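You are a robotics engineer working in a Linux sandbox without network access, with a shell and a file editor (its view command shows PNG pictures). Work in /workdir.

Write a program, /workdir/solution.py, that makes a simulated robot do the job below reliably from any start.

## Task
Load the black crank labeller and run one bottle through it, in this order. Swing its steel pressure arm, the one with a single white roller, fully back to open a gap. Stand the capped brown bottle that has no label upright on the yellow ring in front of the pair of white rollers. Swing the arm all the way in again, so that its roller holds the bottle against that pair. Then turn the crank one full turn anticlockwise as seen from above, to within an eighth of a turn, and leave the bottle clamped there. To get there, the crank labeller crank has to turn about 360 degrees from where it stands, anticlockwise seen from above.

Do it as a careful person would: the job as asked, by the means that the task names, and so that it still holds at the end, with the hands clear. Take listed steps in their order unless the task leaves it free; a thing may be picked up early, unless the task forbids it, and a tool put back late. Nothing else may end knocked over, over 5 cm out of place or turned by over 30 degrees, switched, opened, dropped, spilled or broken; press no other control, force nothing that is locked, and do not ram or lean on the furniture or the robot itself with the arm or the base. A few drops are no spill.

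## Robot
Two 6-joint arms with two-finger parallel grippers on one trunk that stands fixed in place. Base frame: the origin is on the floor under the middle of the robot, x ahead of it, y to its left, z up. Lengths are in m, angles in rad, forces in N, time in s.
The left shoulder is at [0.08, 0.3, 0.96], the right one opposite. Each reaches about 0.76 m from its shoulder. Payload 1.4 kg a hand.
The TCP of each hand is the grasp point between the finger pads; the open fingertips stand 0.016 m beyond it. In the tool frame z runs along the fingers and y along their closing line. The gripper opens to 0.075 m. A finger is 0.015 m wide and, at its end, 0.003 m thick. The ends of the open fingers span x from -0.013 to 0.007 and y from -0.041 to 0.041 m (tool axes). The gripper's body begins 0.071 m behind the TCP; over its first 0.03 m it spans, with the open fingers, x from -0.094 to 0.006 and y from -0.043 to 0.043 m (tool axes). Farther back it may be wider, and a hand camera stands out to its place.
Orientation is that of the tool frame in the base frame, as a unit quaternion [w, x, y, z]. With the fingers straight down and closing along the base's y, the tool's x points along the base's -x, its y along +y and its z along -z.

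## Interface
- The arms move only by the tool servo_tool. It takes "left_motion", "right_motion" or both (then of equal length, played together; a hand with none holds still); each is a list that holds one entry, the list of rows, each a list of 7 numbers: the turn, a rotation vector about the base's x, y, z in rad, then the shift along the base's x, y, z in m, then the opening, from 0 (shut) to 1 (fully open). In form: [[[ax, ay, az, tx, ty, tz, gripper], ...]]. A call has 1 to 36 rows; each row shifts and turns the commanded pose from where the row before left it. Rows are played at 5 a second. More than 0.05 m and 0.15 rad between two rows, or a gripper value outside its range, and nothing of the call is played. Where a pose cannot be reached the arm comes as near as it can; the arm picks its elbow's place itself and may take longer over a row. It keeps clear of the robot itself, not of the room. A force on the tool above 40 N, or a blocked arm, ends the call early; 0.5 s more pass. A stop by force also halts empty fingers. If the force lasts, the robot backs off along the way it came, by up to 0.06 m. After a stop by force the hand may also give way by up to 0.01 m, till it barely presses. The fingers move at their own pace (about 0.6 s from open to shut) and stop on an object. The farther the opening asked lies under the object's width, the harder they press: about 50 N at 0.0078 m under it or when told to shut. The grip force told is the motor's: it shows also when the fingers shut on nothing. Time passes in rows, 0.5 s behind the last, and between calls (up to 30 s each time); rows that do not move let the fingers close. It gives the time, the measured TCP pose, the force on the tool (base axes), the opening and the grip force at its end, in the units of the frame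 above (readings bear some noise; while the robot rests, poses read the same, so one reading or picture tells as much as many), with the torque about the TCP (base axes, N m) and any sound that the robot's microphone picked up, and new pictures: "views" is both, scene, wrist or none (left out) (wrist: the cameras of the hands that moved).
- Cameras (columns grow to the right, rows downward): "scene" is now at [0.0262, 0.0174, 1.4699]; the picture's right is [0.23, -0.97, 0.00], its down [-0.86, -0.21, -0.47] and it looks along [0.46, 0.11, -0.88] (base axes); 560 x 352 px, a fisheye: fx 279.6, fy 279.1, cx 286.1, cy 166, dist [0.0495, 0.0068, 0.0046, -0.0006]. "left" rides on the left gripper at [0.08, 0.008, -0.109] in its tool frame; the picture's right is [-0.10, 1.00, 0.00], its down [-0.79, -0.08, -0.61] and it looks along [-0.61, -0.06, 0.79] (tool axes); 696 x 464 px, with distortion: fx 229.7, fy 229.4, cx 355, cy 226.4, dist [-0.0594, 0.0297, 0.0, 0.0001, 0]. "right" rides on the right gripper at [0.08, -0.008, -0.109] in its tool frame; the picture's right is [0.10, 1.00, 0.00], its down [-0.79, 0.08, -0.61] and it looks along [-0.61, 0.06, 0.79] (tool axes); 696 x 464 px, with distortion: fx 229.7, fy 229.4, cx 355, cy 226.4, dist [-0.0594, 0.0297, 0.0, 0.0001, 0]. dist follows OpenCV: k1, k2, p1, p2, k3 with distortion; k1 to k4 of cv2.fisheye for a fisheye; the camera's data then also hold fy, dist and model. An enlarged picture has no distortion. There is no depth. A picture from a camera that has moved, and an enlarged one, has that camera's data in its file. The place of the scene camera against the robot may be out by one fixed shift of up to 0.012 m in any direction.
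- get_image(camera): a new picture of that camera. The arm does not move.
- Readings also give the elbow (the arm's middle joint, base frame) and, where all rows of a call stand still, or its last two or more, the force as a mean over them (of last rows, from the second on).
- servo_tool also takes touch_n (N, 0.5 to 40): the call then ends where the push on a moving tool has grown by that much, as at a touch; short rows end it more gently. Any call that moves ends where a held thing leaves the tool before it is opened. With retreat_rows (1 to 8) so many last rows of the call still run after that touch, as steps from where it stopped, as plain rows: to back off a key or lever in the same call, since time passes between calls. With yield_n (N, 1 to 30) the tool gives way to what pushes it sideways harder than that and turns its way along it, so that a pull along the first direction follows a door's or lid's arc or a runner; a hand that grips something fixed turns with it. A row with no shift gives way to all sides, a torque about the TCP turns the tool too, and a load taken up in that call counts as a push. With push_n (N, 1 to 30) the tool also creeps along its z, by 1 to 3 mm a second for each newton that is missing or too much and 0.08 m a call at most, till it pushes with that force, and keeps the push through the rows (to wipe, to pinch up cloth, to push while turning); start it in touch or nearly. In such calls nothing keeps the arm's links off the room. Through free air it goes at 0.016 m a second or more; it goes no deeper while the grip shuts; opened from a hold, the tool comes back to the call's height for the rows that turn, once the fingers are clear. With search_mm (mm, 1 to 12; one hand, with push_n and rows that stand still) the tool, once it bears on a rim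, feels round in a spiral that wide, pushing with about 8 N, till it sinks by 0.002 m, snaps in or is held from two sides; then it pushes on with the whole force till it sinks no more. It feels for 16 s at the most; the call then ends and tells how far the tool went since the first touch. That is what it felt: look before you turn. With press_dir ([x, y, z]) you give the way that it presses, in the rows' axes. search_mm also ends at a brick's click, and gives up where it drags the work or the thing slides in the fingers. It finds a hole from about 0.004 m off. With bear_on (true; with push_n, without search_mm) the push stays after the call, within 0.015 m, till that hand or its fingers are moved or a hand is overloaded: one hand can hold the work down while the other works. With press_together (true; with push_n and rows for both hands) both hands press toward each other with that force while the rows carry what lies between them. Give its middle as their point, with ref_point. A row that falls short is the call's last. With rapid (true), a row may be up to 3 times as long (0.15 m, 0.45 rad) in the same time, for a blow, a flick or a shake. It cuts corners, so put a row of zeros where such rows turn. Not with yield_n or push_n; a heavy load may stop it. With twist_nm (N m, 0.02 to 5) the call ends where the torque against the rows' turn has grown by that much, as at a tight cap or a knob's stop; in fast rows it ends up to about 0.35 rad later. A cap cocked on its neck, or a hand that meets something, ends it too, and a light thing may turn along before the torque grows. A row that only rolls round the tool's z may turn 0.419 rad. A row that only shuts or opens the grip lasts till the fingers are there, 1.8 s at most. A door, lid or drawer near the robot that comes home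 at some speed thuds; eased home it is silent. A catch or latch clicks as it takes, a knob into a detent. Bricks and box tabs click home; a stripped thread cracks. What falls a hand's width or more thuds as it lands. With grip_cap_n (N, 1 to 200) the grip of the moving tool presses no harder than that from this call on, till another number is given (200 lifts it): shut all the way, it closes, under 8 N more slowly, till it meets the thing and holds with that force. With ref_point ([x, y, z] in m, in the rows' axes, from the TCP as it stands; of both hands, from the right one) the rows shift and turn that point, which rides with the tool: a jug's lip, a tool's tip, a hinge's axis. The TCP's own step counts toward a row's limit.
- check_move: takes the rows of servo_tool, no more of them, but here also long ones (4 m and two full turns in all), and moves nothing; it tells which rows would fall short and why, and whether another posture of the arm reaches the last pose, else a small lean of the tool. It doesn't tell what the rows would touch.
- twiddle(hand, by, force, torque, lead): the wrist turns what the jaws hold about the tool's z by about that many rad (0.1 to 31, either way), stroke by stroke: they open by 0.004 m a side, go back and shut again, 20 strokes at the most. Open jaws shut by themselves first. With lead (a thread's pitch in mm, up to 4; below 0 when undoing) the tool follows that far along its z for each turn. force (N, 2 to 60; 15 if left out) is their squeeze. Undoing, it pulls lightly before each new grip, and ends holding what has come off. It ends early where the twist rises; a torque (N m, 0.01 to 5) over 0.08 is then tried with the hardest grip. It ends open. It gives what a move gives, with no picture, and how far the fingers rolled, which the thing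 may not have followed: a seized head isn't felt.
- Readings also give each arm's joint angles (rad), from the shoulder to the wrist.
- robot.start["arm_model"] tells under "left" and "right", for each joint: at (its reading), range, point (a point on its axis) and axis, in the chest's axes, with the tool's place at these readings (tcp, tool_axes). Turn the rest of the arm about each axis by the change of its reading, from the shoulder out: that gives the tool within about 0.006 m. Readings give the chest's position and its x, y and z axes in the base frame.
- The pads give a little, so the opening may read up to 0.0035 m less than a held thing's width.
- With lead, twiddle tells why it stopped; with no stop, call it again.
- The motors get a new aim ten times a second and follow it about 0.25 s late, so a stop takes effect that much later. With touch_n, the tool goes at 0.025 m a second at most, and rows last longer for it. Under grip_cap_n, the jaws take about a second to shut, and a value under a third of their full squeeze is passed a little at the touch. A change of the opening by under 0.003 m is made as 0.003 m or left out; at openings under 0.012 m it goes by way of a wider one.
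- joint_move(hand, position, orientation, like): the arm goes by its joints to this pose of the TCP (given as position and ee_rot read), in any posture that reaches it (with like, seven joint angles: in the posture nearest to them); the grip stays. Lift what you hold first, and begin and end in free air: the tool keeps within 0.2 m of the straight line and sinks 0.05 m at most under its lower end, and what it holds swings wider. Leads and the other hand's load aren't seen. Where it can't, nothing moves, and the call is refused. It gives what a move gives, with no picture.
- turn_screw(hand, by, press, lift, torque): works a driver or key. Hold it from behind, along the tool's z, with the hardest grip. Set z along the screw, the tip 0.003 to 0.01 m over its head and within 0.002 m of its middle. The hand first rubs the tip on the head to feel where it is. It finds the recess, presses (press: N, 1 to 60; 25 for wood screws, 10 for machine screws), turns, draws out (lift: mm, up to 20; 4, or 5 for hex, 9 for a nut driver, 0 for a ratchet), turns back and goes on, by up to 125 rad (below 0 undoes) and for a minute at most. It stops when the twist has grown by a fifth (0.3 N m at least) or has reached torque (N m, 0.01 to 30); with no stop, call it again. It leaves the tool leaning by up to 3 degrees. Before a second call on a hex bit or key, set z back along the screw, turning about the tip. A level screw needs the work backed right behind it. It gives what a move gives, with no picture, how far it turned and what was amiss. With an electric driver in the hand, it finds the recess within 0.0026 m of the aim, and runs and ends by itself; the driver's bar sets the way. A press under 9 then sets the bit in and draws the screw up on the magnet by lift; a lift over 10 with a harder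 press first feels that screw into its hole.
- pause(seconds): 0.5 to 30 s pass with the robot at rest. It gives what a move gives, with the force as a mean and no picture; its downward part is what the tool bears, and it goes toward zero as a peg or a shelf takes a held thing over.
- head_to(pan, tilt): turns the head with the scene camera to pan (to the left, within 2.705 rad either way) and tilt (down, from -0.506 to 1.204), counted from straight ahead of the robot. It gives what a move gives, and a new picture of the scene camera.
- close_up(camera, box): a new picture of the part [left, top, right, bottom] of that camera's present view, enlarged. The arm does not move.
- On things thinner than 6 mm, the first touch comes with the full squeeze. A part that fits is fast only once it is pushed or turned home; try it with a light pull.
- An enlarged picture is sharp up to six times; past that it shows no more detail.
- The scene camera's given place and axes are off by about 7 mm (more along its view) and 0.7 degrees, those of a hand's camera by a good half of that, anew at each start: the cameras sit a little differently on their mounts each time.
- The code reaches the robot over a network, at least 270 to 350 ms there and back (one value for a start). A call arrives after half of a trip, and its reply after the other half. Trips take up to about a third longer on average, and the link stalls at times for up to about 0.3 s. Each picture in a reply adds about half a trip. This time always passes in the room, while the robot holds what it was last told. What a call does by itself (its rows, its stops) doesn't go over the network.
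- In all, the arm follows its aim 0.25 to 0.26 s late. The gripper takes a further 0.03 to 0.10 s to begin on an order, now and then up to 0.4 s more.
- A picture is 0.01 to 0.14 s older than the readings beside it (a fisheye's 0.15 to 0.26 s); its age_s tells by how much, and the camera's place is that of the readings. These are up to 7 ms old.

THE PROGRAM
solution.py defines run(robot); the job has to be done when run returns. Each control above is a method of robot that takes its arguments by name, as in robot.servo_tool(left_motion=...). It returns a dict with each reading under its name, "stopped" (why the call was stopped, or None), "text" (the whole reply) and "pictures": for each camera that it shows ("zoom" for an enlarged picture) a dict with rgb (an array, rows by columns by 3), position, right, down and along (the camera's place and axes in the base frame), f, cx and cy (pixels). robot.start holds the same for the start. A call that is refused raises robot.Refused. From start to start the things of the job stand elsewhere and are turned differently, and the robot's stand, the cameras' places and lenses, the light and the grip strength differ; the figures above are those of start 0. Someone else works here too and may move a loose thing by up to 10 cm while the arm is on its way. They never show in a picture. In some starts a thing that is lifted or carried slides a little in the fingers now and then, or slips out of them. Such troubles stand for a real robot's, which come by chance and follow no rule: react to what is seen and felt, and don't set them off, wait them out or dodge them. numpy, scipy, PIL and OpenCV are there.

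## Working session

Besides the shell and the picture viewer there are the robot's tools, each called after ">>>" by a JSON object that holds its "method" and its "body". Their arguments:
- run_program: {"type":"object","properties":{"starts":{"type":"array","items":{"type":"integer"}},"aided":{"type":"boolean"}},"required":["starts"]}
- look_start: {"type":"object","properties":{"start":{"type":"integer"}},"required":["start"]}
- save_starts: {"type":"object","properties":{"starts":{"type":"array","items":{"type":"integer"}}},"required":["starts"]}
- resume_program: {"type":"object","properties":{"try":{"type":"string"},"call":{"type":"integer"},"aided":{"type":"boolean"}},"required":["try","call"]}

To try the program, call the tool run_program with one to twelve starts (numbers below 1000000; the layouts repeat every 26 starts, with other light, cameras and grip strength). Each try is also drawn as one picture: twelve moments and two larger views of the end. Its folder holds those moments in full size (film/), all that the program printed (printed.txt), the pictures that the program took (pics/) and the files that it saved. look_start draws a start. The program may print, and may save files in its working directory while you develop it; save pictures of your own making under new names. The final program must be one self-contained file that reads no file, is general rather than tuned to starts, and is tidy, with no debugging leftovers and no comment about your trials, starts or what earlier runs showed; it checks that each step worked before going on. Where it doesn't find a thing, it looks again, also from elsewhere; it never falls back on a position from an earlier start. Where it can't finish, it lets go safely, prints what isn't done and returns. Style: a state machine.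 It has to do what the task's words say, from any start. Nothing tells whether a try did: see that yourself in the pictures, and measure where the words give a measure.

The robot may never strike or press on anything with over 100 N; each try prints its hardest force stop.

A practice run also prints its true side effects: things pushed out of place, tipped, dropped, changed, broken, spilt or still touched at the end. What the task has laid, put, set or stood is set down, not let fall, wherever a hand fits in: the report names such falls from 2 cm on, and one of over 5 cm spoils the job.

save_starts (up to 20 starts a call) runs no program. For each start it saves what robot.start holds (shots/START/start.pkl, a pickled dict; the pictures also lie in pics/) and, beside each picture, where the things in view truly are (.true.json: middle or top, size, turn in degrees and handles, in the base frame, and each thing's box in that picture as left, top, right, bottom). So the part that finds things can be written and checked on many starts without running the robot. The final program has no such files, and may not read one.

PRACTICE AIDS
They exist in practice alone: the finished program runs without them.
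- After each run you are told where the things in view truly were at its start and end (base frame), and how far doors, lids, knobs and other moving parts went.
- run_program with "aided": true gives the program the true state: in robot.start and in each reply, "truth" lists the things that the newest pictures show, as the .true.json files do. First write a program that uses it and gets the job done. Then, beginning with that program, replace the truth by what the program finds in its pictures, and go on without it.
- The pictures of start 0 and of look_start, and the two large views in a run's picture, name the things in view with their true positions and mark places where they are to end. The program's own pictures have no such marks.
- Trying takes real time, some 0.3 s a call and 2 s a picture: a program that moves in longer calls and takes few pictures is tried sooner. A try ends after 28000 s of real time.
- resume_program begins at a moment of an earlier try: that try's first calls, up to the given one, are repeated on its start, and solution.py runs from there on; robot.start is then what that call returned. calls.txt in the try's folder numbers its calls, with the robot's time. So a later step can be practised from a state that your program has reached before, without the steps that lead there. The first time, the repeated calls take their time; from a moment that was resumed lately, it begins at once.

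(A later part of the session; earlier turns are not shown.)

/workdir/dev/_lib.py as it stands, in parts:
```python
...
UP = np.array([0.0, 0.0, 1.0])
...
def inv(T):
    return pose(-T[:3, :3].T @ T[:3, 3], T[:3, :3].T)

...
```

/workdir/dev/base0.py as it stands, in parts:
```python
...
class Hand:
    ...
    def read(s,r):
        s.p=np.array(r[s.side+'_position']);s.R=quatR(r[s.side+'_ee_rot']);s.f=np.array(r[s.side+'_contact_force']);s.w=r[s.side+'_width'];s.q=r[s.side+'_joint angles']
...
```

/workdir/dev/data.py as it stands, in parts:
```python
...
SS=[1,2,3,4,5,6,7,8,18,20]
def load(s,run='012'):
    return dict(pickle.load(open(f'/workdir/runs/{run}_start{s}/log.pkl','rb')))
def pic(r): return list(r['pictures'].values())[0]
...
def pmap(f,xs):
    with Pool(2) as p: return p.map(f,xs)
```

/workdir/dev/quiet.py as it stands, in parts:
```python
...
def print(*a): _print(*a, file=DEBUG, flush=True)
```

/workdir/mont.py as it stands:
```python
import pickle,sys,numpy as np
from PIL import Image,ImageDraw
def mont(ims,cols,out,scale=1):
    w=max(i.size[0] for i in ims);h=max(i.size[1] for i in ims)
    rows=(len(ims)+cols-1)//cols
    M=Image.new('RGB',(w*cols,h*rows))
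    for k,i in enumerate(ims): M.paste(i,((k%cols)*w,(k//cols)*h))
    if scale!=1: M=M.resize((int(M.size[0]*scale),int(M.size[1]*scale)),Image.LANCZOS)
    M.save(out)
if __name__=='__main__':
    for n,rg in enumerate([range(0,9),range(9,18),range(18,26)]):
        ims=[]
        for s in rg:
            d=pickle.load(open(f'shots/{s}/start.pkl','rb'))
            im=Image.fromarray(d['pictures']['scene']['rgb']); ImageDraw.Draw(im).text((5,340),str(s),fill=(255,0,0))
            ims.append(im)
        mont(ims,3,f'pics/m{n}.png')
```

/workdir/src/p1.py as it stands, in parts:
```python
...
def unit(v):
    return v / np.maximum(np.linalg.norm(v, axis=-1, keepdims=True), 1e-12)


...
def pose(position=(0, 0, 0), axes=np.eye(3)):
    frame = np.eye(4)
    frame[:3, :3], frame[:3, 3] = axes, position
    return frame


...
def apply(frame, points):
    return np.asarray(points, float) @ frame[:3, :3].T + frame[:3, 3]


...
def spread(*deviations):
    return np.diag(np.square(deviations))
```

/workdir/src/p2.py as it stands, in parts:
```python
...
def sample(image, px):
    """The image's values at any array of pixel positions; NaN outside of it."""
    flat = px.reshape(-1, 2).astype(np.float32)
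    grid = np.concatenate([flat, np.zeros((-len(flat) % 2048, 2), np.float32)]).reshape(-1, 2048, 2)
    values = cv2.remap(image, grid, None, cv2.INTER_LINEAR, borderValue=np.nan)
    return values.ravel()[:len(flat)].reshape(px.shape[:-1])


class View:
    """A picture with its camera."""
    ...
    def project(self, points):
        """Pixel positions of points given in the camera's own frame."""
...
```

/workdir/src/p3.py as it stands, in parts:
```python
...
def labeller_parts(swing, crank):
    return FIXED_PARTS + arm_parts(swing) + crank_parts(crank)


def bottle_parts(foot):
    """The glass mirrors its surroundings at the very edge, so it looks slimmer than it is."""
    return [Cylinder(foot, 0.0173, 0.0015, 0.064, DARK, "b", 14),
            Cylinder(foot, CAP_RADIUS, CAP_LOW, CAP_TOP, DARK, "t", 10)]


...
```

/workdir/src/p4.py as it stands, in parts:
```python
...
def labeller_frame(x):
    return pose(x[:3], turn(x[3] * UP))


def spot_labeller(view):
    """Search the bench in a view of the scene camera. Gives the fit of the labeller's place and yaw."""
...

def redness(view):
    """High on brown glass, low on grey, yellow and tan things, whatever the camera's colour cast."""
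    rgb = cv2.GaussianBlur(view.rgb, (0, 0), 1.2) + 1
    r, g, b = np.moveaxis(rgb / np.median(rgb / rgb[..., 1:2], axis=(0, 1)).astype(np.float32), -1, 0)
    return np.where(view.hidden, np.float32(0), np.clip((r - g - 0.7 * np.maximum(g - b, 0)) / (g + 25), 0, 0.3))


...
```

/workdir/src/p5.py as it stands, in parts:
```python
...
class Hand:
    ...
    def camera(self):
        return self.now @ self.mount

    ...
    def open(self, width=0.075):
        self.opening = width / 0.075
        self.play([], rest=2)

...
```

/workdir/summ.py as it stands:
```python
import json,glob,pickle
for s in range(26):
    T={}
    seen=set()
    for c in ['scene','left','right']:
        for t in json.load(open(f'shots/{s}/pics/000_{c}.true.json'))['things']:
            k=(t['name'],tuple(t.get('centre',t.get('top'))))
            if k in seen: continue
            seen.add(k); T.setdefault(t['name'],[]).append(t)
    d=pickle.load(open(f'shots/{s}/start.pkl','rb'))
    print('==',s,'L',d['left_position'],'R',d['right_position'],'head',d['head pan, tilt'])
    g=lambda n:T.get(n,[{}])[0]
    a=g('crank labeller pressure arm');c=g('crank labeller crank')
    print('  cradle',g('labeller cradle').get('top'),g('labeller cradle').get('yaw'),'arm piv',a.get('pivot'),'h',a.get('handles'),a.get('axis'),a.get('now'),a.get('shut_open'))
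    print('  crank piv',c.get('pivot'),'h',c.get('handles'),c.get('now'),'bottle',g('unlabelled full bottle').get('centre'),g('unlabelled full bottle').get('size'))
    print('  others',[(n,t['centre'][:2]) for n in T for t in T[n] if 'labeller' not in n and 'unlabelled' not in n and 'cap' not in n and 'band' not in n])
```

View /workdir/pics/z.png

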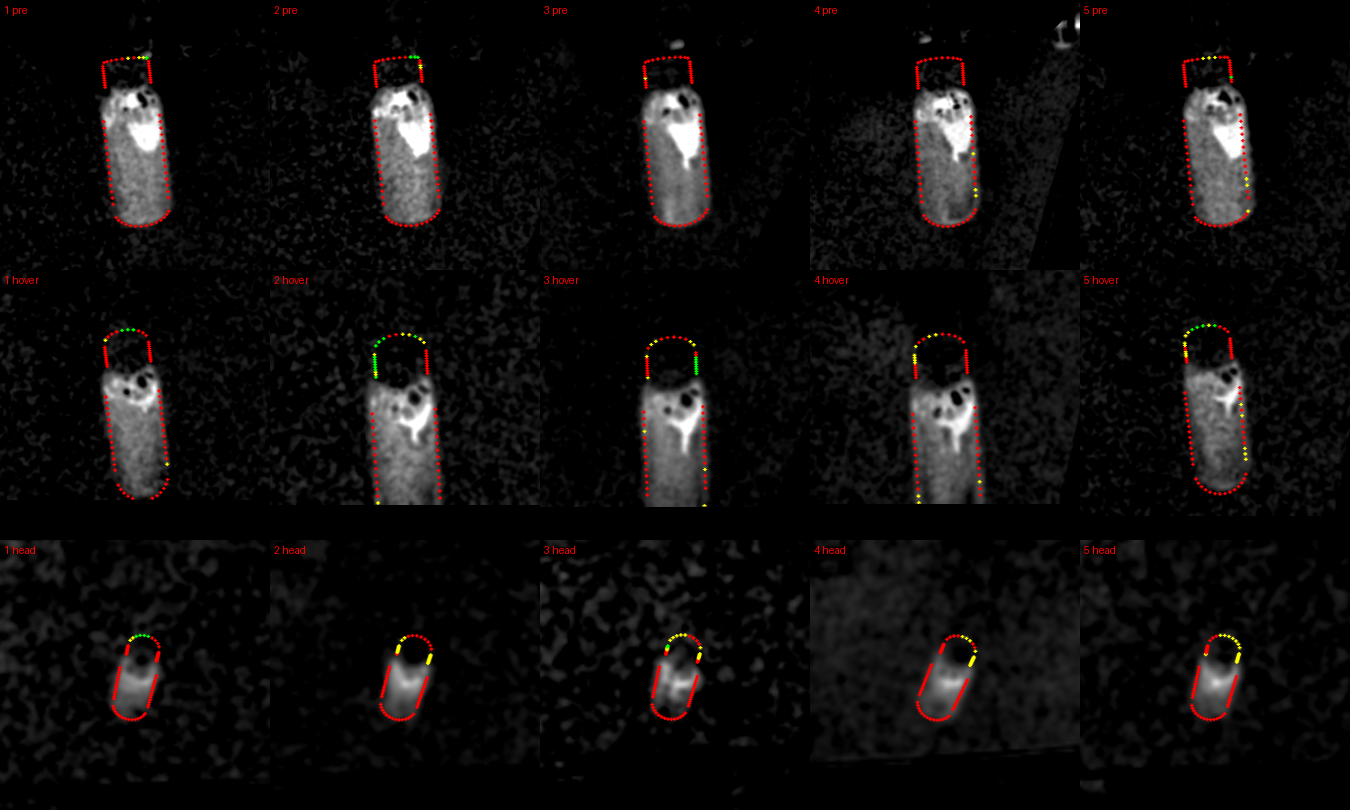

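```bash
cd /workdir && export OMP_NUM_THREADS=1 OPENBLAS_NUM_THREADS=1 && python - <<'EOF'
s=open('src/p4.py').read()
i=s.index('def redness')
s=s[:i]+'''class GlassView(View):
    """A view in which brown glass, which mirrors the bench, is darkened so that it stands out."""

    def __init__(self, view):
        vars(self).update(vars(view), blurred={})
        rgb = cv2.GaussianBlur(view.rgb, (0, 0), 1.0) + 1
        r, g, b = np.moveaxis(rgb / np.median(rgb / rgb[..., 1:2], axis=(0, 1)).astype(np.float32), -1, 0)
        self.brown = np.clip(10 * (r - g - 0.7 * np.maximum(g - b, 0)) / (g + 25), 0, 1) * (view.hidden == 0)
        self.rgb = view.rgb * (1 - 0.4 * self.brown[..., None])

    def facing(self, image, camera, feet, heights, sideways, radius):
        """Values of an image on the side that upright cylinders at `feet` turn to the camera."""
        toward = unit((camera[:3, 3] - feet) * [1, 1, 0])
        points = [feet + z * UP + s * np.cross(UP, toward) + np.sqrt(max(radius ** 2 - s ** 2, 0)) * toward
                  for z in heights for s in sideways]
        return np.nan_to_num(sample(image, self.project(apply(inv(camera), points))))

    def glass(self, image, camera, feet):
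        return self.facing(image, camera, feet, np.linspace(0.01, 0.07, 6), (-0.012, 0, 0.012), BOTTLE_RADIUS)

    def cap(self, camera, feet):
        return self.facing(self.brown, camera, feet, (0.085, 0.092), (-0.006, 0, 0.006), CAP_RADIUS).mean(axis=0)

    def spots(self, camera, centre, reach):
        """Places round `centre`, at its height, where a brown bottle may stand; the likeliest first."""
        steps = np.arange(-reach, reach, 0.005)
        feet = np.stack(np.meshgrid(steps, steps, [0.0]), axis=-1)[:, :, 0] + centre
        beside = self.facing(self.brown, camera, feet, (0.01, 0.03, 0.05, 0.07), (-0.026, 0.026), 0).mean(axis=0)
        below = self.facing(self.brown, camera, feet, (-0.01,), (-0.008, 0.008), BOTTLE_RADIUS).mean(axis=0)
        score = self.glass(self.brown, camera, feet).mean(axis=0) - 0.7 * beside - 0.25 * (below + self.cap(camera, feet))
        peaks = (score == cv2.dilate(score, np.ones((15, 15)))) & (score > 0.15)
        return feet[peaks][np.argsort(-score[peaks])]

    def standing_bottle(self, camera, centre, reach, obstacles):
        """The foot of a bottle that is brown all over, so without a label, and has a grey cap; or None."""
        grey = self.grey(0.7)
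        for foot in self.spots(camera, centre, reach)[:4]:
            for doubt in (0.015, 0.006):
                fit = Fit(self, lambda x: (camera, bottle_parts(pose(x)), obstacles), [*foot[:2], centre[2]],
                          spread(doubt, doubt, 0.003), 600)
                foot = fit.x
            brown, light = self.glass(self.brown, camera, foot).mean(), np.percentile(self.glass(grey, camera, foot), 75)
            self.last = fit, brown, self.cap(camera, foot), light / np.nanmedian(grey)
            if fit.quality > 0.25 and brown > 0.25 and self.cap(camera, foot) < 0.5 * brown and light < np.nanmedian(grey):
                return foot
        return None
'''
open('src/p4.py','w').write(s)
EOF
cd dev && cat > t6.py <<'EOF'
from data import *
B=pickle.load(open('B.pkl','rb'))
def view(d):
    v=View(d['pic']); v.hidden=d['hidden']; return v
ims=[]
for t in ('pre','hover','head'):
  for s in SS:
    d=B[s][t]; v=GlassView(view(d)); cam=d['camera']; t0=time.time()
    c=d['b']+[.06,-.05,0]; R=.14 if t!='head' else .5
    ray=unit((d['b']-cam[:3,3])*[1,1,0]); A=np.array([ray,np.cross(UP,ray),UP])*1e3
    sp=v.spots(cam,c,R); foot=v.standing_bottle(cam,c,R,labeller_parts(0,-90*DEG))
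    print(t,s,len(sp),(A@(sp[0]-d['b'])).round(0)[:2], None if foot is None else (A@(foot-d['b'])).round(1), 'q %.2f brown %.2f cap %.2f light %.2f'%(v.last[0].quality,*v.last[1:]), '%.2fs'%(time.time()-t0))
EOF
python t6.py
```

```text
pre 1 1 [18. -1.] [-1.3 -0.4  1.6] q 0.64 brown 0.85 cap 0.05 light 0.22 0.13s
pre 2 2 [18. -2.] [-0.4  0.2  1.5] q 0.64 brown 0.85 cap 0.05 light 0.27 0.12s
pre 3 1 [11. -3.] [-1.8 -0.6  1.1] q 0.63 brown 0.74 cap 0.03 light 0.29 0.11s
pre 4 1 [15. -4.] [-1.8 -0.4  1.9] q 0.61 brown 0.73 cap 0.02 light 0.30 0.12s
pre 5 2 [18. -1.] [ 2.2 -2.1 -1.2] q 0.63 brown 0.85 cap 0.06 light 0.21 0.12s
pre 6 2 [18. -1.] [ 0.5 -0.7  0.4] q 0.62 brown 0.84 cap 0.02 light 0.24 0.12s
pre 7 1 [18. -1.] [3.1 3.8 1.2] q 0.63 brown 0.78 cap 0.00 light 0.33 0.12s
pre 8 2 [ 4. -3.] [-1.2 -0.3  1.1] q 0.63 brown 0.84 cap 0.03 light 0.25 0.12s
pre 18 1 [18. -1.] [-1.2 -1.1  1.5] q 0.64 brown 0.80 cap 0.00 light 0.26 0.13s
pre 20 1 [7. 1.] [ 0.2 -0.1  1.1] q 0.61 brown 0.83 cap 0.00 light 0.25 0.13s
hover 1 1 [ 4. -3.] [0.9 0.5 1. ] q 0.59 brown 0.67 cap 0.08 light 0.33 0.13s
hover 2 1 [18. -1.] [0.9 1.5 1.5] q 0.57 brown 0.58 cap 0.08 light 0.24 0.12s
hover 3 1 [18. -1.] [-0.8 -0.2  0.6] q 0.58 brown 0.54 cap 0.04 light 0.37 0.13s
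hover 4 1 [15. -4.] [-0.8  0.3  2. ] q 0.59 brown 0.46 cap 0.02 light 0.27 0.13s
hover 5 1 [ 8. -6.] [ 0.9 -1.6  1.2] q 0.62 brown 0.56 cap 0.03 light 0.33 0.12s
hover 6 1 [15. -5.] [ 1.9 -0.9  0.6] q 0.58 brown 0.53 cap 0.01 light 0.29 0.13s
hover 7 1 [21.  4.] [4.1 5.1 0.1] q 0.55 brown 0.62 cap 0.00 light 0.31 0.12s
hover 8 1 [29. -3.] [0.  0.9 0.6] q 0.61 brown 0.49 cap 0.04 light 0.25 0.13s
hover 18 1 [18. -0.] [-0.7 -0.6  2. ] q 0.56 brown 0.56 cap 0.02 light 0.28 0.12s
hover 20 1 [15. -4.] [1.8 0.1 0.7] q 0.51 brown 0.63 cap 0.02 light 0.32 0.12s
head 1 4 [16. -0.] [ 1.  -0.1 -0.7] q 0.62 brown 0.65 cap 0.12 light 0.52 0.39s
head 2 3 [11. -1.] [-0.7  0.6  0.6] q 0.66 brown 0.60 cap 0.27 light 0.49 0.34s
head 3 5 [11. -2.] [-0.3 -0.4 -0.3] q 0.63 brown 0.55 cap 0.25 light 0.63 0.35s
head 4 2 [ 7. -2.] [ 1.1 -0.4  0.2] q 0.64 brown 0.62 cap 0.23 light 0.53 0.35s
head 5 3 [11. -2.] [0.8 0.4 0.4] q 0.65 brown 0.62 cap 0.19 light 0.53 0.34s
head 6 2 [11. -2.] [ 0.8 -0.3 -0.4] q 0.57 brown 0.56 cap 0.25 light 0.57 0.35s
head 7 2 [11. -2.] [-0.2 -0.4 -0.6] q 0.65 brown 0.52 cap 0.16 light 0.56 0.36s
head 8 2 [11. -1.] [ 2.3 -0.2 -0.4] q 0.62 brown 0.64 cap 0.18 light 0.54 0.35s
head 18 2 [18. -2.] [ 1.3 -0.2  0.2] q 0.65 brown 0.53 cap 0.23 light 0.50 0.34s
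head 20 3 [11. -1.] [0.9 0.1 0.2] q 0.65 brown 0.51 cap 0.26 light 0.51 0.35s
```

```bash
cd /workdir/dev && export OMP_NUM_THREADS=1 OPENBLAS_NUM_THREADS=1 && cat > t7.py <<'EOF'
from data import *
import json
def feats(v,cam,foot,centre):
    for doubt in (0.015, 0.006):
        fit = Fit(v, lambda x: (cam, bottle_parts(pose(x)), []), [*foot[:2], centre[2]], spread(doubt, doubt, 0.003), 600); foot=fit.x
    grey=v.grey(.7)
    g=v.glass(v.brown,cam,foot)
    top=np.nan_to_num(sample(v.brown,v.project(apply(inv(cam),foot+np.array([[0,0,.094],[.007,0,.094],[-.007,0,.094],[0,.007,.094],[0,-.007,.094]]))))).mean()
    return foot,fit.quality,g.mean(),np.percentile(g,25),v.cap(cam,foot),top,np.percentile(v.glass(grey,cam,foot),75)/np.nanmedian(grey),fit
def one(s):
    out=[]
    if s<100:
        st=pickle.load(open(f'../shots/{s}/start.pkl','rb')); p=st['pictures']['scene']
        T=sum((json.load(open(f'../shots/{s}/pics/000_{c}.true.json'))['things'] for c in ('scene','left','right')),[])
    else:
        L=load(s-100); p=pic(L['head']); T=L['head']['truth']
    v=View(p); M=labeller_frame(spot_labeller(v).x); cam=inv(M)@v.pose; v=GlassView(v)
    o=np.array([t for t in T if t['name']=='labeller cradle'][0]['top'])
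    c=np.array([0,-.1,TABLE])
    for f in v.spots(cam,c,.9)[:8]:
        r=feats(v,cam,f,c)
        P=[(np.linalg.norm((np.array(t.get('centre',t.get('top',[9,9,9])))-o-r[0])[:2]),t['name']) for t in T if 'bottle' in t['name'] and 'cap' not in t['name']]
        d,n=min(P)
        out.append(f"{n[:12] if d<.03 else '-':12} {s} d {d*1e3:4.0f} at {r[0][:2].round(2)} "+'q %.2f brown %.2f p25 %.2f cap %.2f top %.2f light %.2f'%r[1:7])
    return out
print('\n'.join(sorted(sum(pmap(one,list(range(0,26,2))+[100+s for s in SS]),[]))))
EOF
python t7.py > t7.txt; grep -v '^- ' t7.txt; grep -c '^- ' t7.txt;  grep '^- ' t7.txt | awk '{for(i=1;i<=NF;i++) if($i=="q") print $(i+1), $0}' | sort -r | head -12
```

```text
mint syrup b 103 d   28 at [-0.21 -0.96] q 0.52 brown 0.35 p25 0.01 cap 0.11 top 0.07 light 0.44
open amber b 101 d    7 at [-0.22  0.25] q 0.35 brown 0.39 p25 0.05 cap 0.00 top 0.00 light 0.46
open amber b 104 d    7 at [-0.23  0.53] q 0.42 brown 0.75 p25 0.66 cap 0.00 top 0.00 light 0.30
open amber b 105 d    1 at [-0.2   0.27] q 0.27 brown 0.49 p25 0.06 cap 0.00 top 0.00 light 0.54
open amber b 107 d   29 at [-0.22  0.29] q 0.30 brown 0.03 p25 0.00 cap 0.09 top 0.05 light 0.60
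open amber b 108 d    5 at [-0.23  0.27] q 0.25 brown 0.23 p25 0.00 cap 0.02 top 0.02 light 0.44
open amber b 118 d    4 at [-0.2   0.54] q 0.40 brown 0.62 p25 0.57 cap 0.00 top 0.00 light 0.37
open amber b 120 d    2 at [-0.23  0.27] q 0.42 brown 0.70 p25 0.52 cap 0.54 top 0.00 light 0.44
open amber b 120 d    3 at [-0.23  0.54] q 0.35 brown 0.51 p25 0.04 cap 0.00 top 0.00 light 1.45
open amber b 14 d   24 at [-0.23  0.29] q 0.28 brown 0.04 p25 0.00 cap 0.09 top 0.05 light 0.57
open amber b 20 d    1 at [-0.23  0.27] q 0.32 brown 0.65 p25 0.44 cap 0.02 top 0.00 light 0.37
open amber b 22 d   25 at [-0.24  0.29] q 0.26 brown 0.03 p25 0.00 cap 0.01 top 0.02 light 0.52
open amber b 8 d    4 at [-0.23  0.27] q 0.33 brown 0.28 p25 0.04 cap 0.11 top 0.03 light 0.53
unlabelled f 0 d    2 at [-0.2  -0.28] q 0.59 brown 0.66 p25 0.38 cap 0.15 top 0.01 light 0.57
unlabelled f 10 d    1 at [-0.2  -0.27] q 0.63 brown 0.66 p25 0.48 cap 0.07 top 0.02 light 0.53
unlabelled f 101 d    1 at [-0.2  -0.28] q 0.62 brown 0.64 p25 0.38 cap 0.12 top 0.04 light 0.52
unlabelled f 102 d    1 at [-0.22 -0.28] q 0.66 brown 0.60 p25 0.34 cap 0.27 top 0.00 light 0.49
unlabelled f 103 d    0 at [-0.24 -0.28] q 0.63 brown 0.55 p25 0.29 cap 0.25 top 0.07 light 0.63
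unlabelled f 104 d    1 at [-0.23 -0.3 ] q 0.64 brown 0.63 p25 0.41 cap 0.23 top 0.02 light 0.53
unlabelled f 105 d    1 at [-0.22 -0.28] q 0.65 brown 0.62 p25 0.35 cap 0.18 top 0.04 light 0.53
unlabelled f 106 d    1 at [-0.22 -0.27] q 0.57 brown 0.56 p25 0.32 cap 0.25 top 0.08 light 0.57
unlabelled f 107 d    0 at [-0.21 -0.29] q 0.65 brown 0.52 p25 0.22 cap 0.16 top 0.06 light 0.56
unlabelled f 108 d    2 at [-0.21 -0.3 ] q 0.62 brown 0.64 p25 0.35 cap 0.18 top 0.12 light 0.54
unlabelled f 118 d    1 at [-0.2 -0.3] q 0.65 brown 0.53 p25 0.27 cap 0.23 top 0.04 light 0.50
unlabelled f 12 d    1 at [-0.21 -0.29] q 0.66 brown 0.63 p25 0.38 cap 0.12 top 0.04 light 0.47
unlabelled f 120 d    1 at [-0.23 -0.27] q 0.65 brown 0.51 p25 0.31 cap 0.26 top 0.03 light 0.51
unlabelled f 14 d    3 at [-0.2  -0.26] q 0.63 brown 0.58 p25 0.35 cap 0.26 top 0.04 light 0.50
unlabelled f 16 d    0 at [-0.23 -0.3 ] q 0.63 brown 0.63 p25 0.43 cap 0.23 top 0.03 light 0.59
unlabelled f 18 d    1 at [-0.2 -0.3] q 0.65 brown 0.52 p25 0.33 cap 0.12 top 0.07 light 0.48
unlabelled f 2 d    0 at [-0.22 -0.28] q 0.64 brown 0.57 p25 0.35 cap 0.19 top 0.00 light 0.43
unlabelled f 20 d    0 at [-0.23 -0.27] q 0.64 brown 0.58 p25 0.35 cap 0.25 top 0.09 light 0.44
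unlabelled f 22 d    0 at [-0.23 -0.28] q 0.68 brown 0.61 p25 0.44 cap 0.18 top 0.01 light 0.61
unlabelled f 24 d    2 at [-0.23 -0.29] q 0.61 brown 0.61 p25 0.32 cap 0.17 top 0.04 light 0.58
unlabelled f 4 d    1 at [-0.23 -0.3 ] q 0.63 brown 0.56 p25 0.33 cap 0.16 top 0.00 light 0.55
unlabelled f 6 d    1 at [-0.22 -0.27] q 0.60 brown 0.64 p25 0.44 cap 0.10 top 0.06 light 0.56
unlabelled f 8 d    3 at [-0.21 -0.3 ] q 0.62 brown 0.61 p25 0.38 cap 0.19 top 0.10 light 0.59
84
0.51 -            24 d  369 at [ 0.09 -0.67] q 0.51 brown 0.14 p25 0.00 cap 0.06 top 0.04 light 0.76
0.51 -            22 d  364 at [ 0.09 -0.67] q 0.51 brown 0.12 p25 0.00 cap 0.04 top 0.10 light 0.71
0.50 -            24 d  266 at [-0.22  0.55] q 0.50 brown 0.32 p25 0.00 cap 0.00 top 0.00 light 2.28
0.49 -            2 d  355 at [ 0.08 -0.68] q 0.49 brown 0.12 p25 0.03 cap 0.00 top 0.00 light 0.59
0.49 -            106 d   83 at [-0.19 -1.02] q 0.49 brown 0.23 p25 0.03 cap 0.01 top 0.00 light 0.83
0.49 -            103 d  361 at [ 0.09 -0.67] q 0.49 brown 0.12 p25 0.00 cap 0.04 top 0.04 light 0.69
0.48 -            104 d  357 at [ 0.09 -0.69] q 0.48 brown 0.11 p25 0.00 cap 0.00 top 0.00 light 0.77
0.48 -            102 d  359 at [ 0.09 -0.68] q 0.48 brown 0.14 p25 0.02 cap 0.06 top 0.02 light 0.66
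0.47 -            10 d  364 at [ 0.09 -0.68] q 0.47 brown 0.13 p25 0.04 cap 0.01 top 0.10 light 0.77
0.46 -            8 d  367 at [ 0.1  -0.68] q 0.46 brown 0.14 p25 0.01 cap 0.02 top 0.02 light 0.77
0.46 -            12 d  357 at [ 0.09 -0.68] q 0.46 brown 0.11 p25 0.00 cap 0.02 top 0.01 light 0.70
0.46 -            105 d  362 at [ 0.09 -0.67] q 0.46 brown 0.12 p25 0.00 cap 0.02 top 0.03 light 0.73
```

```bash
cd /workdir/dev && cat e4.py; sed -n 1,200p e2.py; cat exp_common.py
```

```text
def run(robot):
    try: go(robot)
    finally:
        pickle.dump(LOG, open('log.pkl', 'wb')); pickle.dump(STEPS, open('steps.pkl', 'wb'))
def crank_pose(M, phi, yaw, pitch, back=0., up=0.):
    p = np.array([.04 + .055 * np.cos(D(phi)), -.165 + .055 * np.sin(D(phi)), .168 + up])
    return M @ pose(p, tool_axes(D(yaw), D(pitch))) @ pose([0, 0, -back])
def paddle_pose(M, phi, yaw, side=0., back=0., pitch=8):
    p = np.array([.04 + .055 * np.cos(D(phi)), -.165 + .055 * np.sin(D(phi)), .165])
    return M @ pose(p, tool_axes(D(yaw), D(pitch), D(90))) @ pose([-.0186 - side, 0, -back])
def cr(r): return tr(r, 'crank labeller crank').get('now')
def stroke(robot, R, M, path, phi, end, paddle=False):
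    for k in range(20):
        grid = np.arange(phi - 20, phi + 60, 1.)
        if paddle:
            T = inv(M) @ R.now
            cost = [abs((np.array([.04 + .055 * np.cos(D(a)), -.165 + .055 * np.sin(D(a)), T[2, 3]]) - T[:3, 3]) @ T[:3, 0] - .0186) for a in grid]
        else: cost = [np.linalg.norm((path(a)[:3, 3] - R.now[:3, 3])[:2]) for a in grid]
        phi = grid[int(np.argmin(cost))]
        t = lambda a: np.array([-np.sin(D(a)), np.cos(D(a)), 0])
        F = max(-R.force @ t(phi), 0)
        print('    phi', phi, 'true', (cr(R.reply) or 0) - 90, 'F', round(F, 1))
        if phi > end - 3: break
        nxt = min(phi + 18, end + 3)
        R.play([R.leaning(path(a), F * t(a)) for a in np.linspace(phi, nxt, 4)[1:]], rest=2, views='wrist' if k % 3 == 0 else 'none')
        if R.reply['pictures']: keep('st', R.reply)
    R.line([path(phi)], step=.015)
    return phi
def go(robot):
    robot.start = S0
    R = Hand(robot, 'right')
    M = pose([.62, .16, .93])
    R.travel(M @ pose([-.27, -.46, .22], tool_axes(D(10), D(55))))
    R.travel(M @ pose([-.10, -.27, .21], tool_axes(D(20), D(30))), rest=1)
    register(robot, R, M, D(2.6))
    R.grip = .75
    R.line([crank_pose(M, -90, 5, 14, .04)], rest=1); register(robot, R, M, D(2.6))
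    R.line([crank_pose(M, -90, 5, 14)], step=.015, rest=1)
    R.jaws(0.)
    phi = stroke(robot, R, M, lambda x: crank_pose(M, x, 5 + (x + 90) * .5, 14 - (x + 90) * .09), -90, -25)
    R.jaws(.75); r = snap(robot, 'c', 'right'); phi = cr(r) - 90
    R.line([crank_pose(M, phi, 37, 8, .06)], step=.02); R.grip = 0.
    R.travel(paddle_pose(M, phi, 5, .02, .06), rest=1); register(robot, R, M, D(2.6), D(phi), tag='pad', use=False)
    R.line([paddle_pose(M, phi, 5, .02, .004), paddle_pose(M, phi, 5, 0, .004)], step=.02, rest=2)
    path = lambda x: paddle_pose(M, x, 5 + (x + 25) * .39, 0, .004 - (x + 25) * .0001)
    phi = stroke(robot, R, M, path, phi, 72, True)
    snap(robot, 'pg', box=[260, 80, 420, 240])
    R.line([path(phi) @ pose([-.015, 0, 0]), path(phi) @ pose([-.015, 0, -.07])], step=.02); r = snap(robot, 'p', 'right'); phi = cr(r) - 90
    R.grip = .75
    for end, y0, y1, p0, p1 in ((135, 26, 26, 10, 18), (200, -2, 55, 18, 22), (270, -2, 45, 20, 14)):
        f0 = phi
        path = lambda x, back=0: crank_pose(M, x, y0 + (x - f0) / (end - f0) * (y1 - y0), p0 + (x - f0) / (end - f0) * (p1 - p0), back)
        R.travel(path(phi, .04), rest=1); register(robot, R, M, D(2.6), D(phi), tag='g2', use=False)
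        R.line([path(phi)], step=.015, rest=1)
        R.jaws(0.); snap(robot, 'gg', box=[260, 80, 420, 240])
        phi = stroke(robot, R, M, path, phi, end)
        snap(robot, 'gg', box=[260, 80, 420, 240])
        R.jaws(.75); r = snap(robot, 'g', 'right'); R.line([path(phi, .04)]); phi = cr(r) - 90
    R.line([path(phi, .1)]); snap(robot, 'end', box=[200, 80, 400, 240])
def run(robot):
    try: go(robot)
    finally: pickle.dump(LOG, open('log.pkl', 'wb'))
def go(robot):
    L = Hand(robot, 'left'); R = Hand(robot, 'right')
    r = robot.head_to(pan=0.1, tilt=0.8); keep('head', r)
    M = pose(tr(r, 'labeller cradle')['top'])
    L.travel(M @ pose([-.15, .09, .19], tool_axes(D(-20), D(55))), rest=1)
    register(robot, L, M)
    L.line([handle_pose(M, 0, .05)], rest=1); register(robot, L, M)
    L.line([handle_pose(M, 0)], step=.02); L.settle(handle_pose(M, 0)); register(robot, L, M)
    L.jaws(0.0); register(robot, L, M, tag='gripped', use=False)
    for a in (10, 20, 30, 40, 50, 54):
        L.line([handle_pose(M, D(x)) for x in np.linspace(a - (10 if a < 54 else 4), a, 5)[1:]], rest=2); snap(robot, 'swing', 'left')
    L.line([handle_pose(M, D(50))], rest=2); snap(robot, 'swing', 'left')
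    L.jaws(1.0); snap(robot, 'open', 'left')
    L.line([handle_pose(M, D(50), .03), handle_pose(M, D(50), .03, .06)]); register(robot, L, M, D(50), tag='after')
    r = snap(robot, 'opened', box=[180, 80, 440, 300])
    b = np.array(tr(r, 'unlabelled full bottle')['centre']); b[2] = M[2, 3] - .03
    yaw = np.arctan2(b[1] - .3, b[0] - .06)
    cap = lambda p, yaw, back=0, up=0: pose(p + [0, 0, .087 + up], tool_axes(yaw, D(42))) @ pose([0, 0, -back])
    L.travel(cap(b, yaw, .05, .07), rest=1); register(robot, L, M, D(50), tag='pre')
    L.line([cap(b, yaw, .045)], rest=1); L.settle(cap(b, yaw, .045)); register(robot, L, M, D(50), tag='pre2')
    r = snap(robot, 'pre2z', 'left', [250, 60, 460, 270])
    b[:2] = tr(r, 'unlabelled full bottle')['centre'][:2]
    L.line([cap(b, yaw)], step=.015); L.settle(cap(b, yaw)); register(robot, L, M, D(50), tag='at', use=False)
    snap(robot, 'atz', 'left', [250, 60, 460, 270])
    L.jaws(0.0, grip_cap_n=40); L.jaws(0.0); snap(robot, 'held', 'left')
    L.line([cap(b, yaw, 0, .03)], step=.01); snap(robot, 'lifted', 'left')
    o = M[:3, 3]
    L.line([cap(b, yaw, 0, .08), cap(o + [-.05, -.085, 0], D(-35), 0, .05), cap(o + [-.008, 0, 0], D(-28), 0, .05)], rest=1); register(robot, L, M, D(50), tag='over')
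    snap(robot, 'overs', box=[200, 100, 340, 220])
    T = cap(o + [-.002, 0, 0], D(-28), 0, .012)
    L.line([T], step=.01); L.settle(T); register(robot, L, M, D(50), tag='low')
    L.line([cap(o + [-.002, 0, 0], D(-28), 0, -.012)], step=.004, touch_n=5); register(robot, L, M, D(50), tag='touch', use=False)
    L.play([], rest=3)
    L.aim = L.read.copy()
    L.jaws(0.6); snap(robot, 'released', 'left'); L.jaws(1.0)
    L.line([cap(o, D(-28), .05)], step=.015, rest=1); register(robot, L, M, D(50), tag='left it')
    snap(robot, 'stood', box=[200, 100, 340, 220])
    L.line([cap(o, D(-28), .05, .05), handle_pose(M, D(50), .03, .06), handle_pose(M, D(50), .03), handle_pose(M, D(50))]); L.settle(handle_pose(M, D(50)))
    register(robot, L, M, D(50), tag='h2')
    L.jaws(0.0, grip_cap_n=200)
    last = 50
    for a in (30, 15, 10, 7, 4, 1, -2):
        L.line([handle_pose(M, D(x)) for x in np.linspace(last, a, 6)[1:]], rest=2); snap(robot, 'close', 'left'); last = a
    L.line([handle_pose(M, D(5))], rest=2); snap(robot, 'relax', 'left')
    L.jaws(1.0); snap(robot, 'open', 'left')
    L.line([handle_pose(M, D(6), .05), M @ pose([-.2, .12, .19], tool_axes(D(-20), D(55)))]); register(robot, L, M, D(6), tag='after')
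    snap(robot, 'clamped', box=[200, 100, 340, 220])
import pickle
np.set_printoptions(precision=4, suppress=True, linewidth=200)
D = np.radians
def register(robot, H, M, swing=0., crank=-np.pi/2, tag='reg', reach=30, use=True):
    r = robot.get_image(camera=H.side); v = View(r['pictures'][H.side]); H.read = v.pose @ inv(H.mount)
    cam, q = locate(v, inv(M) @ H.now @ H.mount, labeller(swing, crank), reach)
    e = gap(H.read, M @ cam @ inv(H.mount))
    print('  register', tag, round(q, 2), (e[:3] * 1000).round(1), np.degrees(e[3:]).round(1))
    if use and q > 0.35: H.error = e
    keep(tag, r, cam=cam)
def snap(robot, tag, cam='scene', box=None):
    r = robot.close_up(camera=cam, box=box) if box else robot.get_image(camera=cam)
    keep(tag, r)
    print('  snap', tag, 'arm', tr(r, 'crank labeller pressure arm').get('now'), 'crank', tr(r, 'crank labeller crank').get('now'), 'bottle', tr(r, 'unlabelled full bottle').get('centre'), tr(r, 'unlabelled full bottle').get('tilt'))
    return r
def handle_pose(M, swing, back=0., up=0.):
    A = M @ pose([-.05, -.085, 0], turn(swing * UP))
    T = A @ pose([0, .16, .072 + up], tool_axes(D(-30), D(55)))
    return T @ pose([0, 0, -back])
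```

```bash
cd /workdir && cat dev/mot.py; ls runs/011_start0 runs/012_start1; head -c 3000 runs/011_start0/printed.txt
```

```text
def tool_axes(yaw, pitch, roll=0.0):
    level = np.array([[-np.sin(pitch), 0, np.cos(pitch)], [0, 1, 0], [-np.cos(pitch), 0, -np.sin(pitch)]])
    return turn(yaw * UP) @ level @ turn(roll * UP)

def gap(a, b):
    return np.concatenate([b[:3, 3] - a[:3, 3], turn_vector(b[:3, :3] @ a[:3, :3].T)])

from scipy.optimize import least_squares
class Chain:
    def __init__(self, model, chest):
        self.used = [i for i, axis in enumerate(model["axis"]) if np.linalg.norm(axis) > 0.5]
        self.rest = np.array(model["at"])[self.used]
        self.low, self.high = np.array(model["range"], float)[self.used].T
        self.points = apply(chest, np.array(model["point"])[self.used])
        self.axes = unit(np.array(model["axis"])[self.used]) @ chest[:3, :3].T
        u, _, vt = np.linalg.svd(np.array(model["tool_axes"]).T)
        self.tool = chest @ pose(model["tcp"], u @ vt)
        self.low[2] = 0.3

    def forward(self, q):
        T = np.eye(4)
        for point, axis, angle in zip(self.points, self.axes, q - self.rest):
            R = turn(axis * angle)
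            T = T @ pose(point - R @ point, R)
        return T @ self.tool

    def jacobian(self, q):
        T = self.forward(q)
        return np.array([gap(T, self.forward(q + d)) for d in 1e-5 * np.eye(len(q))]).T / 1e-5

    def solve(self, target, guess=None):
        guess = np.clip(self.rest if guess is None else guess, self.low + 1e-3, self.high - 1e-3)
        found = least_squares(lambda q: gap(self.forward(q), target) * [1, 1, 1, 0.2, 0.2, 0.2], guess,
                              bounds=(self.low, self.high), max_nfev=40)
        return found.x, float(np.linalg.norm(found.fun))

LOG = []
STEPS = []
def keep(tag, r, **extra):
    LOG.append((tag, dict(r, **extra)))
def tr(r, name):
    for t in r.get('truth', []):
        if t['name'] == name: return t
    return {}

class Hand:
    def __init__(self, robot, side):
        self.robot, self.side = robot, side
        start = robot.start
        self.chain = Chain(start["arm_model"][side], pose(start["chest position"], np.array(start["chest axes"]).T))
        self.note(start)
        self.aim, self.grip = self.read.copy(), 1.0
        self.error = np.zeros(6)
        self.mount = inv(self.read) @ View(start["pictures"][side]).pose

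    def note(self, reply):
        w, x, y, z = reply[self.side + "_ee_rot"]
        self.read = pose(reply[self.side + "_position"], Rotation.from_quat([x, y, z, w]).as_matrix())
        self.joints = np.array(reply[self.side + "_joint angles"])[self.chain.used]
        self.force = np.array(reply[self.side + "_contact_force"])
        self.width = reply[self.side + "_width"]
        self.reply = reply

    @property
    def now(self):
        return nudged(self.read, self.error)

    def play(self, aims, step=0.03, spin=0.1, rest=0, **options):
        rows = []
        for aim in aims:
            d = gap(self.aim, aim)
            n = int(max(np.linalg.norm(d[:3]) / step, np.linalg.norm(d[3:]) / spin)) + 1
            rows += [[float(v) for v in (*(d[3:] / n), *(d[:3] / n), self.grip)]] * n
            self.aim = aim
        rows += [[0.0] * 6 + [self.grip]] * rest
        for i in range(0, len(rows), 36):
            r = self.robot.servo_tool(**{self.side + "_motion": [rows[i:i + 36]]}, **options)
            self.note(r)
            if r['stopped'] or 'out of reach' in r['text']:
                self.aim = self.read.copy(); break
        STEPS.append((self.side, self.aim.copy(), {k: v for k, v in r.items() if k not in ('pictures', 'text')}))
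        e = gap(self.aim, self.read)
        print(self.side[0], 't', r['time_s'], 'at', self.now[:3, 3].round(4), 'lag', (e[:3] * 1000).round(1), np.degrees(e[3:]).round(1), 'F', self.force, 'M', r[self.side + '_moment'], 'w', self.width, r[self.side + '_finger_force'], r['stopped'] or '')
        for l in r['text'].split('\n'):
            if (': [' not in l or 'reach' in l) and not l.startswith(('stops so', 'time_s', 'left_', 'right_')): print('   >>', l[:300])
        return r

    def line(self, targets, **kw):
        return self.play([nudged(t, -self.error) for t in targets], **kw)

    def travel(self, target, **kw):
        q0, _ = self.chain.solve(self.aim, self.joints)
        q1, short = self.chain.solve(nudged(target, -self.error), q0)
        if short > 1e-3: print('IK short', short)
        n = int(np.abs(q1 - q0).max() / 0.07) + 1
        return self.play([self.chain.forward(q0 + (q1 - q0) * (i + 1) / n) for i in range(n)], step=0.045, spin=0.14, **kw)

    def settle(self, target, tol=0.0015, tries=3):
        for _ in range(tries):
            d = gap(self.now, target)
            if np.linalg.norm(d[:3]) < tol: break
            self.play([nudged(self.aim, d * [1, 1, 1, 0, 0, 0] * 0.8)])

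    def jaws(self, grip, **kw):
        self.grip = grip
        return self.play([], rest=2, **kw)

    def leaning(self, target, force):
        q, short = self.chain.solve(nudged(target, -self.error), self.joints)
        if short > 1e-3: print('IK short', short)
        q = q + self.chain.jacobian(q)[:3].T @ force / STIFFNESS
        return self.chain.forward(np.clip(q, self.chain.low, self.chain.high))
STIFFNESS = np.array([90., 80, 80, 12, 12, 10])
runs/011_start0:
calls.txt
film
film.png
pics
printed.txt
solution.py

runs/012_start1:
calls.txt
film
film.png
log.pkl
pics
printed.txt
solution.py
[0.5, 0.8, 0.6, 0.4, 1.57, 0] 0.6 every row is in reach
[0.5, 0.8, 0.6, 0.4, 1.57, 0] 0.5 every row is in reach
[0.5, 0.8, 0.6, 0.4, 1.57, 0] 0.45 every row is in reach
[0.5, 0.8, 0.6, 0.4, 1.57, 0] 0.4 every row is in reach
[0.5, 0.8, 0.6, 0.4, 1.57, 0] 0.35 every row is in reach
[0.5, 0.8, 0.6, 0.4, 1.57, 0] 0.3 every row is in reach
[0.5, 0.8, 0.6, 0.4, 1.57, 0] 0.25 every row is in reach
[0.5, 0.9, 0.6, 1.0, 1.57, 0] 0.6 every row is in reach
[0.5, 0.9, 0.6, 1.0, 1.57, 0] 0.5 every row is in reach
[0.5, 0.9, 0.6, 1.0, 1.57, 0] 0.45 every row is in reach
[0.5, 0.9, 0.6, 1.0, 1.57, 0] 0.4 every row is in reach
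[0.5, 0.9, 0.6, 1.0, 1.57, 0] 0.35 every row is in reach
[0.5, 0.9, 0.6, 1.0, 1.57, 0] 0.3 every row is in reach
[0.5, 0.9, 0.6, 1.0, 1.57, 0] 0.25 every row is in reach
[0.5, 0.9, 0.6, 0.3, 2.0, 1.5] 0.6 every row is in reach
[0.5, 0.9, 0.6, 0.3, 2.0, 1.5] 0.5 every row is in reach
[0.5, 0.9, 0.6, 0.3, 2.0, 1.5] 0.45 every row is in reach
[0.5, 0.9, 0.6, 0.3, 2.0, 1.5] 0.4 every row is in reach
[0.5, 0.9, 0.6, 0.3, 2.0, 1.5] 0.35 every row is in reach
[0.5, 0.9, 0.6, 0.3, 2.0, 1.5] 0.3 every row is in reach
[0.5, 0.9, 0.6, 0.3, 2.0, 1.5] 0.25 every row is in reach
```

```bash
cd /workdir && grep -E '^l t' runs/008_start0/printed.txt | awk '{$1="";$2="";print}' | sed -e 's/M \[.*\] w/w/' -e 's/  */ /g' | cut -c1-120 | awk 'NR%2==1' | head -40; python summ.py | grep '==' | awk 'NR%3==1' | cut -c1-120; tail -5 runs/012_start1/calls.txt | cut -c1-200
```

```text
 4.4 at [0.4671 0.2518 1.1197] lag [-2.9 1.8 -0.3] [0.1 0.3 0.5] F [-3.7 0. -3. ] w 0.075 0.1
 10.3 at [0.5706 0.2372 1.007 ] lag [0.6 2.2 5. ] [ 0. -0.3 0.1] F [9.1 0.5 4.4] w 0.075 0.0
 12.4 at [0.5698 0.2345 0.9975] lag [ 0.6 1.6 -4. ] [-0.1 0.3 0.1] F [-1. 0.6 -1.3] w 0.075 0.1
 16.3 at [0.5713 0.2366 1.0045] lag [ 1.9 3.3 -0.6] [ 0.3 -0.3 0.3] F [-5.5 0.1 0.6] w 0.0195 50.1
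 22.0 at [0.537 0.2344 1.0034] lag [21.7 9.1 1.4] [ 1.6 -4.1 1.4] F [7.7 0.9 0.3] w 0.0195 49.9
 27.1 at [0.4783 0.211 1.0035] lag [11.1 13.4 1.5] [ 1.9 -2. 3. ] F [5.8 1.7 2. ] w 0.0195 49.8
 32.2 at [0.4471 0.1842 1.0039] lag [ 6.5 15.2 1.9] [ 2.6 -1. -0.2] F [ 0.7 7.3 -1. ] w 0.0195 49.7
 36.3 at [0.4483 0.1794 1.0024] lag [0.8 1.6 0.4] [ 0.5 -0.1 0.5] F [ 2.4 -1.4 1.1] w 0.075 0.0
 43.4 at [ 0.3891 -0.0861 1.0925] lag [-0.9 4.5 2. ] [0.1 0.3 0.8] F [-3.2 4.2 -2.4] w 0.075 0.1
 46.8 at [ 0.3933 -0.0946 1.0142] lag [ 2.6 -1.6 -5.8] [0.3 0.7 0.3] F [ 2.3 -2.4 0.3] w 0.075 0.0
 50.9 at [ 0.4118 -0.1173 0.9891] lag [-2.2 1.7 2.1] [0.1 0.5 0.3] F [-6.9 8.7 -2.4] w 0.075 0.0
 55.6 at [ 0.4158 -0.1197 0.9887] lag [0.1 0.6 3.4] [-0.1 0.2 0.2] F [-1.1 1.6 0.3] w 0.027 37.2
 59.0 at [ 0.4118 -0.1148 1.0089] lag [-2.2 4.2 -8.1] [1.1 1.2 0.2] F [-7.4 8.2 -6.5] w 0.027 37.2
 67.0 at [0.6171 0.1605 1.0206] lag [-0.9 0.5 -8.4] [ 0.7 1.4 -0.1] F [ 7.8 -0.9 2.5] w 0.027 37.0
 69.1 at [0.617 0.1607 1.0334] lag [-4.5 1.4 -3.4] [ 0.6 1.3 -0. ] F [ 4.8 -2. 2. ] w 0.027 36.6
 72.6 at [0.6137 0.1618 1.0212] lag [-4.3 1.8 16.2] [ 1.1 3.2 -0.1] F [-4.1 -0.1 -3.6] w 0.027 37.2 stopped in row 2 (le
 77.1 at [0.6132 0.1622 1.0209] lag [-0.6 0.4 -0.3] [0.1 0.1 0.2] F [-1.6 -0.4 -1.1] w 0.045 0.0
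 80.7 at [0.5926 0.1752 1.0532] lag [ 5.4 -2.2 2.8] [-0.2 -1. 0.3] F [ 4.9 -0.7 2.7] w 0.075 0.1
 87.4 at [0.4489 0.1779 0.9978] lag [ 4.9 -1. 8. ] [ 1.1 -1.2 0.1] F [ 3.5 -2.4 2.4] w 0.075 0.1
 89.5 at [0.4463 0.1785 0.998 ] lag [ 4.4 -0.5 1.5] [ 1.5 -0.7 -0. ] F [ 0.6 0. -2.7] w 0.075 0.0
 94.4 at [0.4658 0.2003 0.9995] lag [-24.2 -13.2 -2.5] [-1. 4.4 -2.5] F [-8.8 -1.8 0.1] w 0.0195 49.8
 99.9 at [0.5246 0.2288 0.9998] lag [-17.6 -3.7 -2.2] [ 0.7 3.1 -2.4] F [-9.7 0.6 -1.7] w 0.0195 50.2
 105.4 at [0.5605 0.2338 1.0002] lag [ 1.7 -0.8 -1.8] [ 0.6 -0.6 -1.5] F [-5.5 0.1 -1.9] w 0.0195 49.9
 110.8 at [0.5621 0.2339 1.0004] lag [-13.5 -1. -1.6] [0.7 3.1 1.9] F [-9. -1.4 0. ] w 0.0195 50.1
 115.5 at [0.5606 0.2335 0.9998] lag [ 4.6 -0.9 -2.2] [-0.6 -0.3 -2.6] F [6.2 0.1 1.9] w 0.075 0.0
== 0 L [0.3051, 0.2987, 1.0331] R [0.238, -0.461, 1.0344] head [0.237, 1.077]
== 3 L [0.3036, 0.3018, 1.0328] R [0.244, -0.4678, 1.0346] head [-0.243, 1.108]
== 6 L [0.3051, 0.2979, 1.0333] R [0.2394, -0.4613, 1.0345] head [-0.08, 0.946]
== 9 L [0.3066, 0.3, 1.0332] R [0.2379, -0.4612, 1.0345] head [0.449, 1.038]
== 12 L [0.3065, 0.3026, 1.0329] R [0.2363, -0.463, 1.0348] head [0.377, 0.702]
== 15 L [0.3061, 0.3009, 1.0334] R [0.2368, -0.4627, 1.0345] head [-0.124, 1.124]
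== 18 L [0.3052, 0.3001, 1.0332] R [0.2402, -0.4638, 1.0347] head [-0.297, 0.452]
== 21 L [0.3051, 0.2995, 1.0331] R [0.238, -0.4615, 1.0348] head [0.361, 0.763]
== 24 L [0.3051, 0.3017, 1.0333] R [0.2367, -0.4628, 1.0347] head [-0.236, 0.983]
15 32.0 s servo_tool
16 35.4 s servo_tool
17 35.8 s get_image
18 38.6 s servo_tool
19 39.0 s get_image
```

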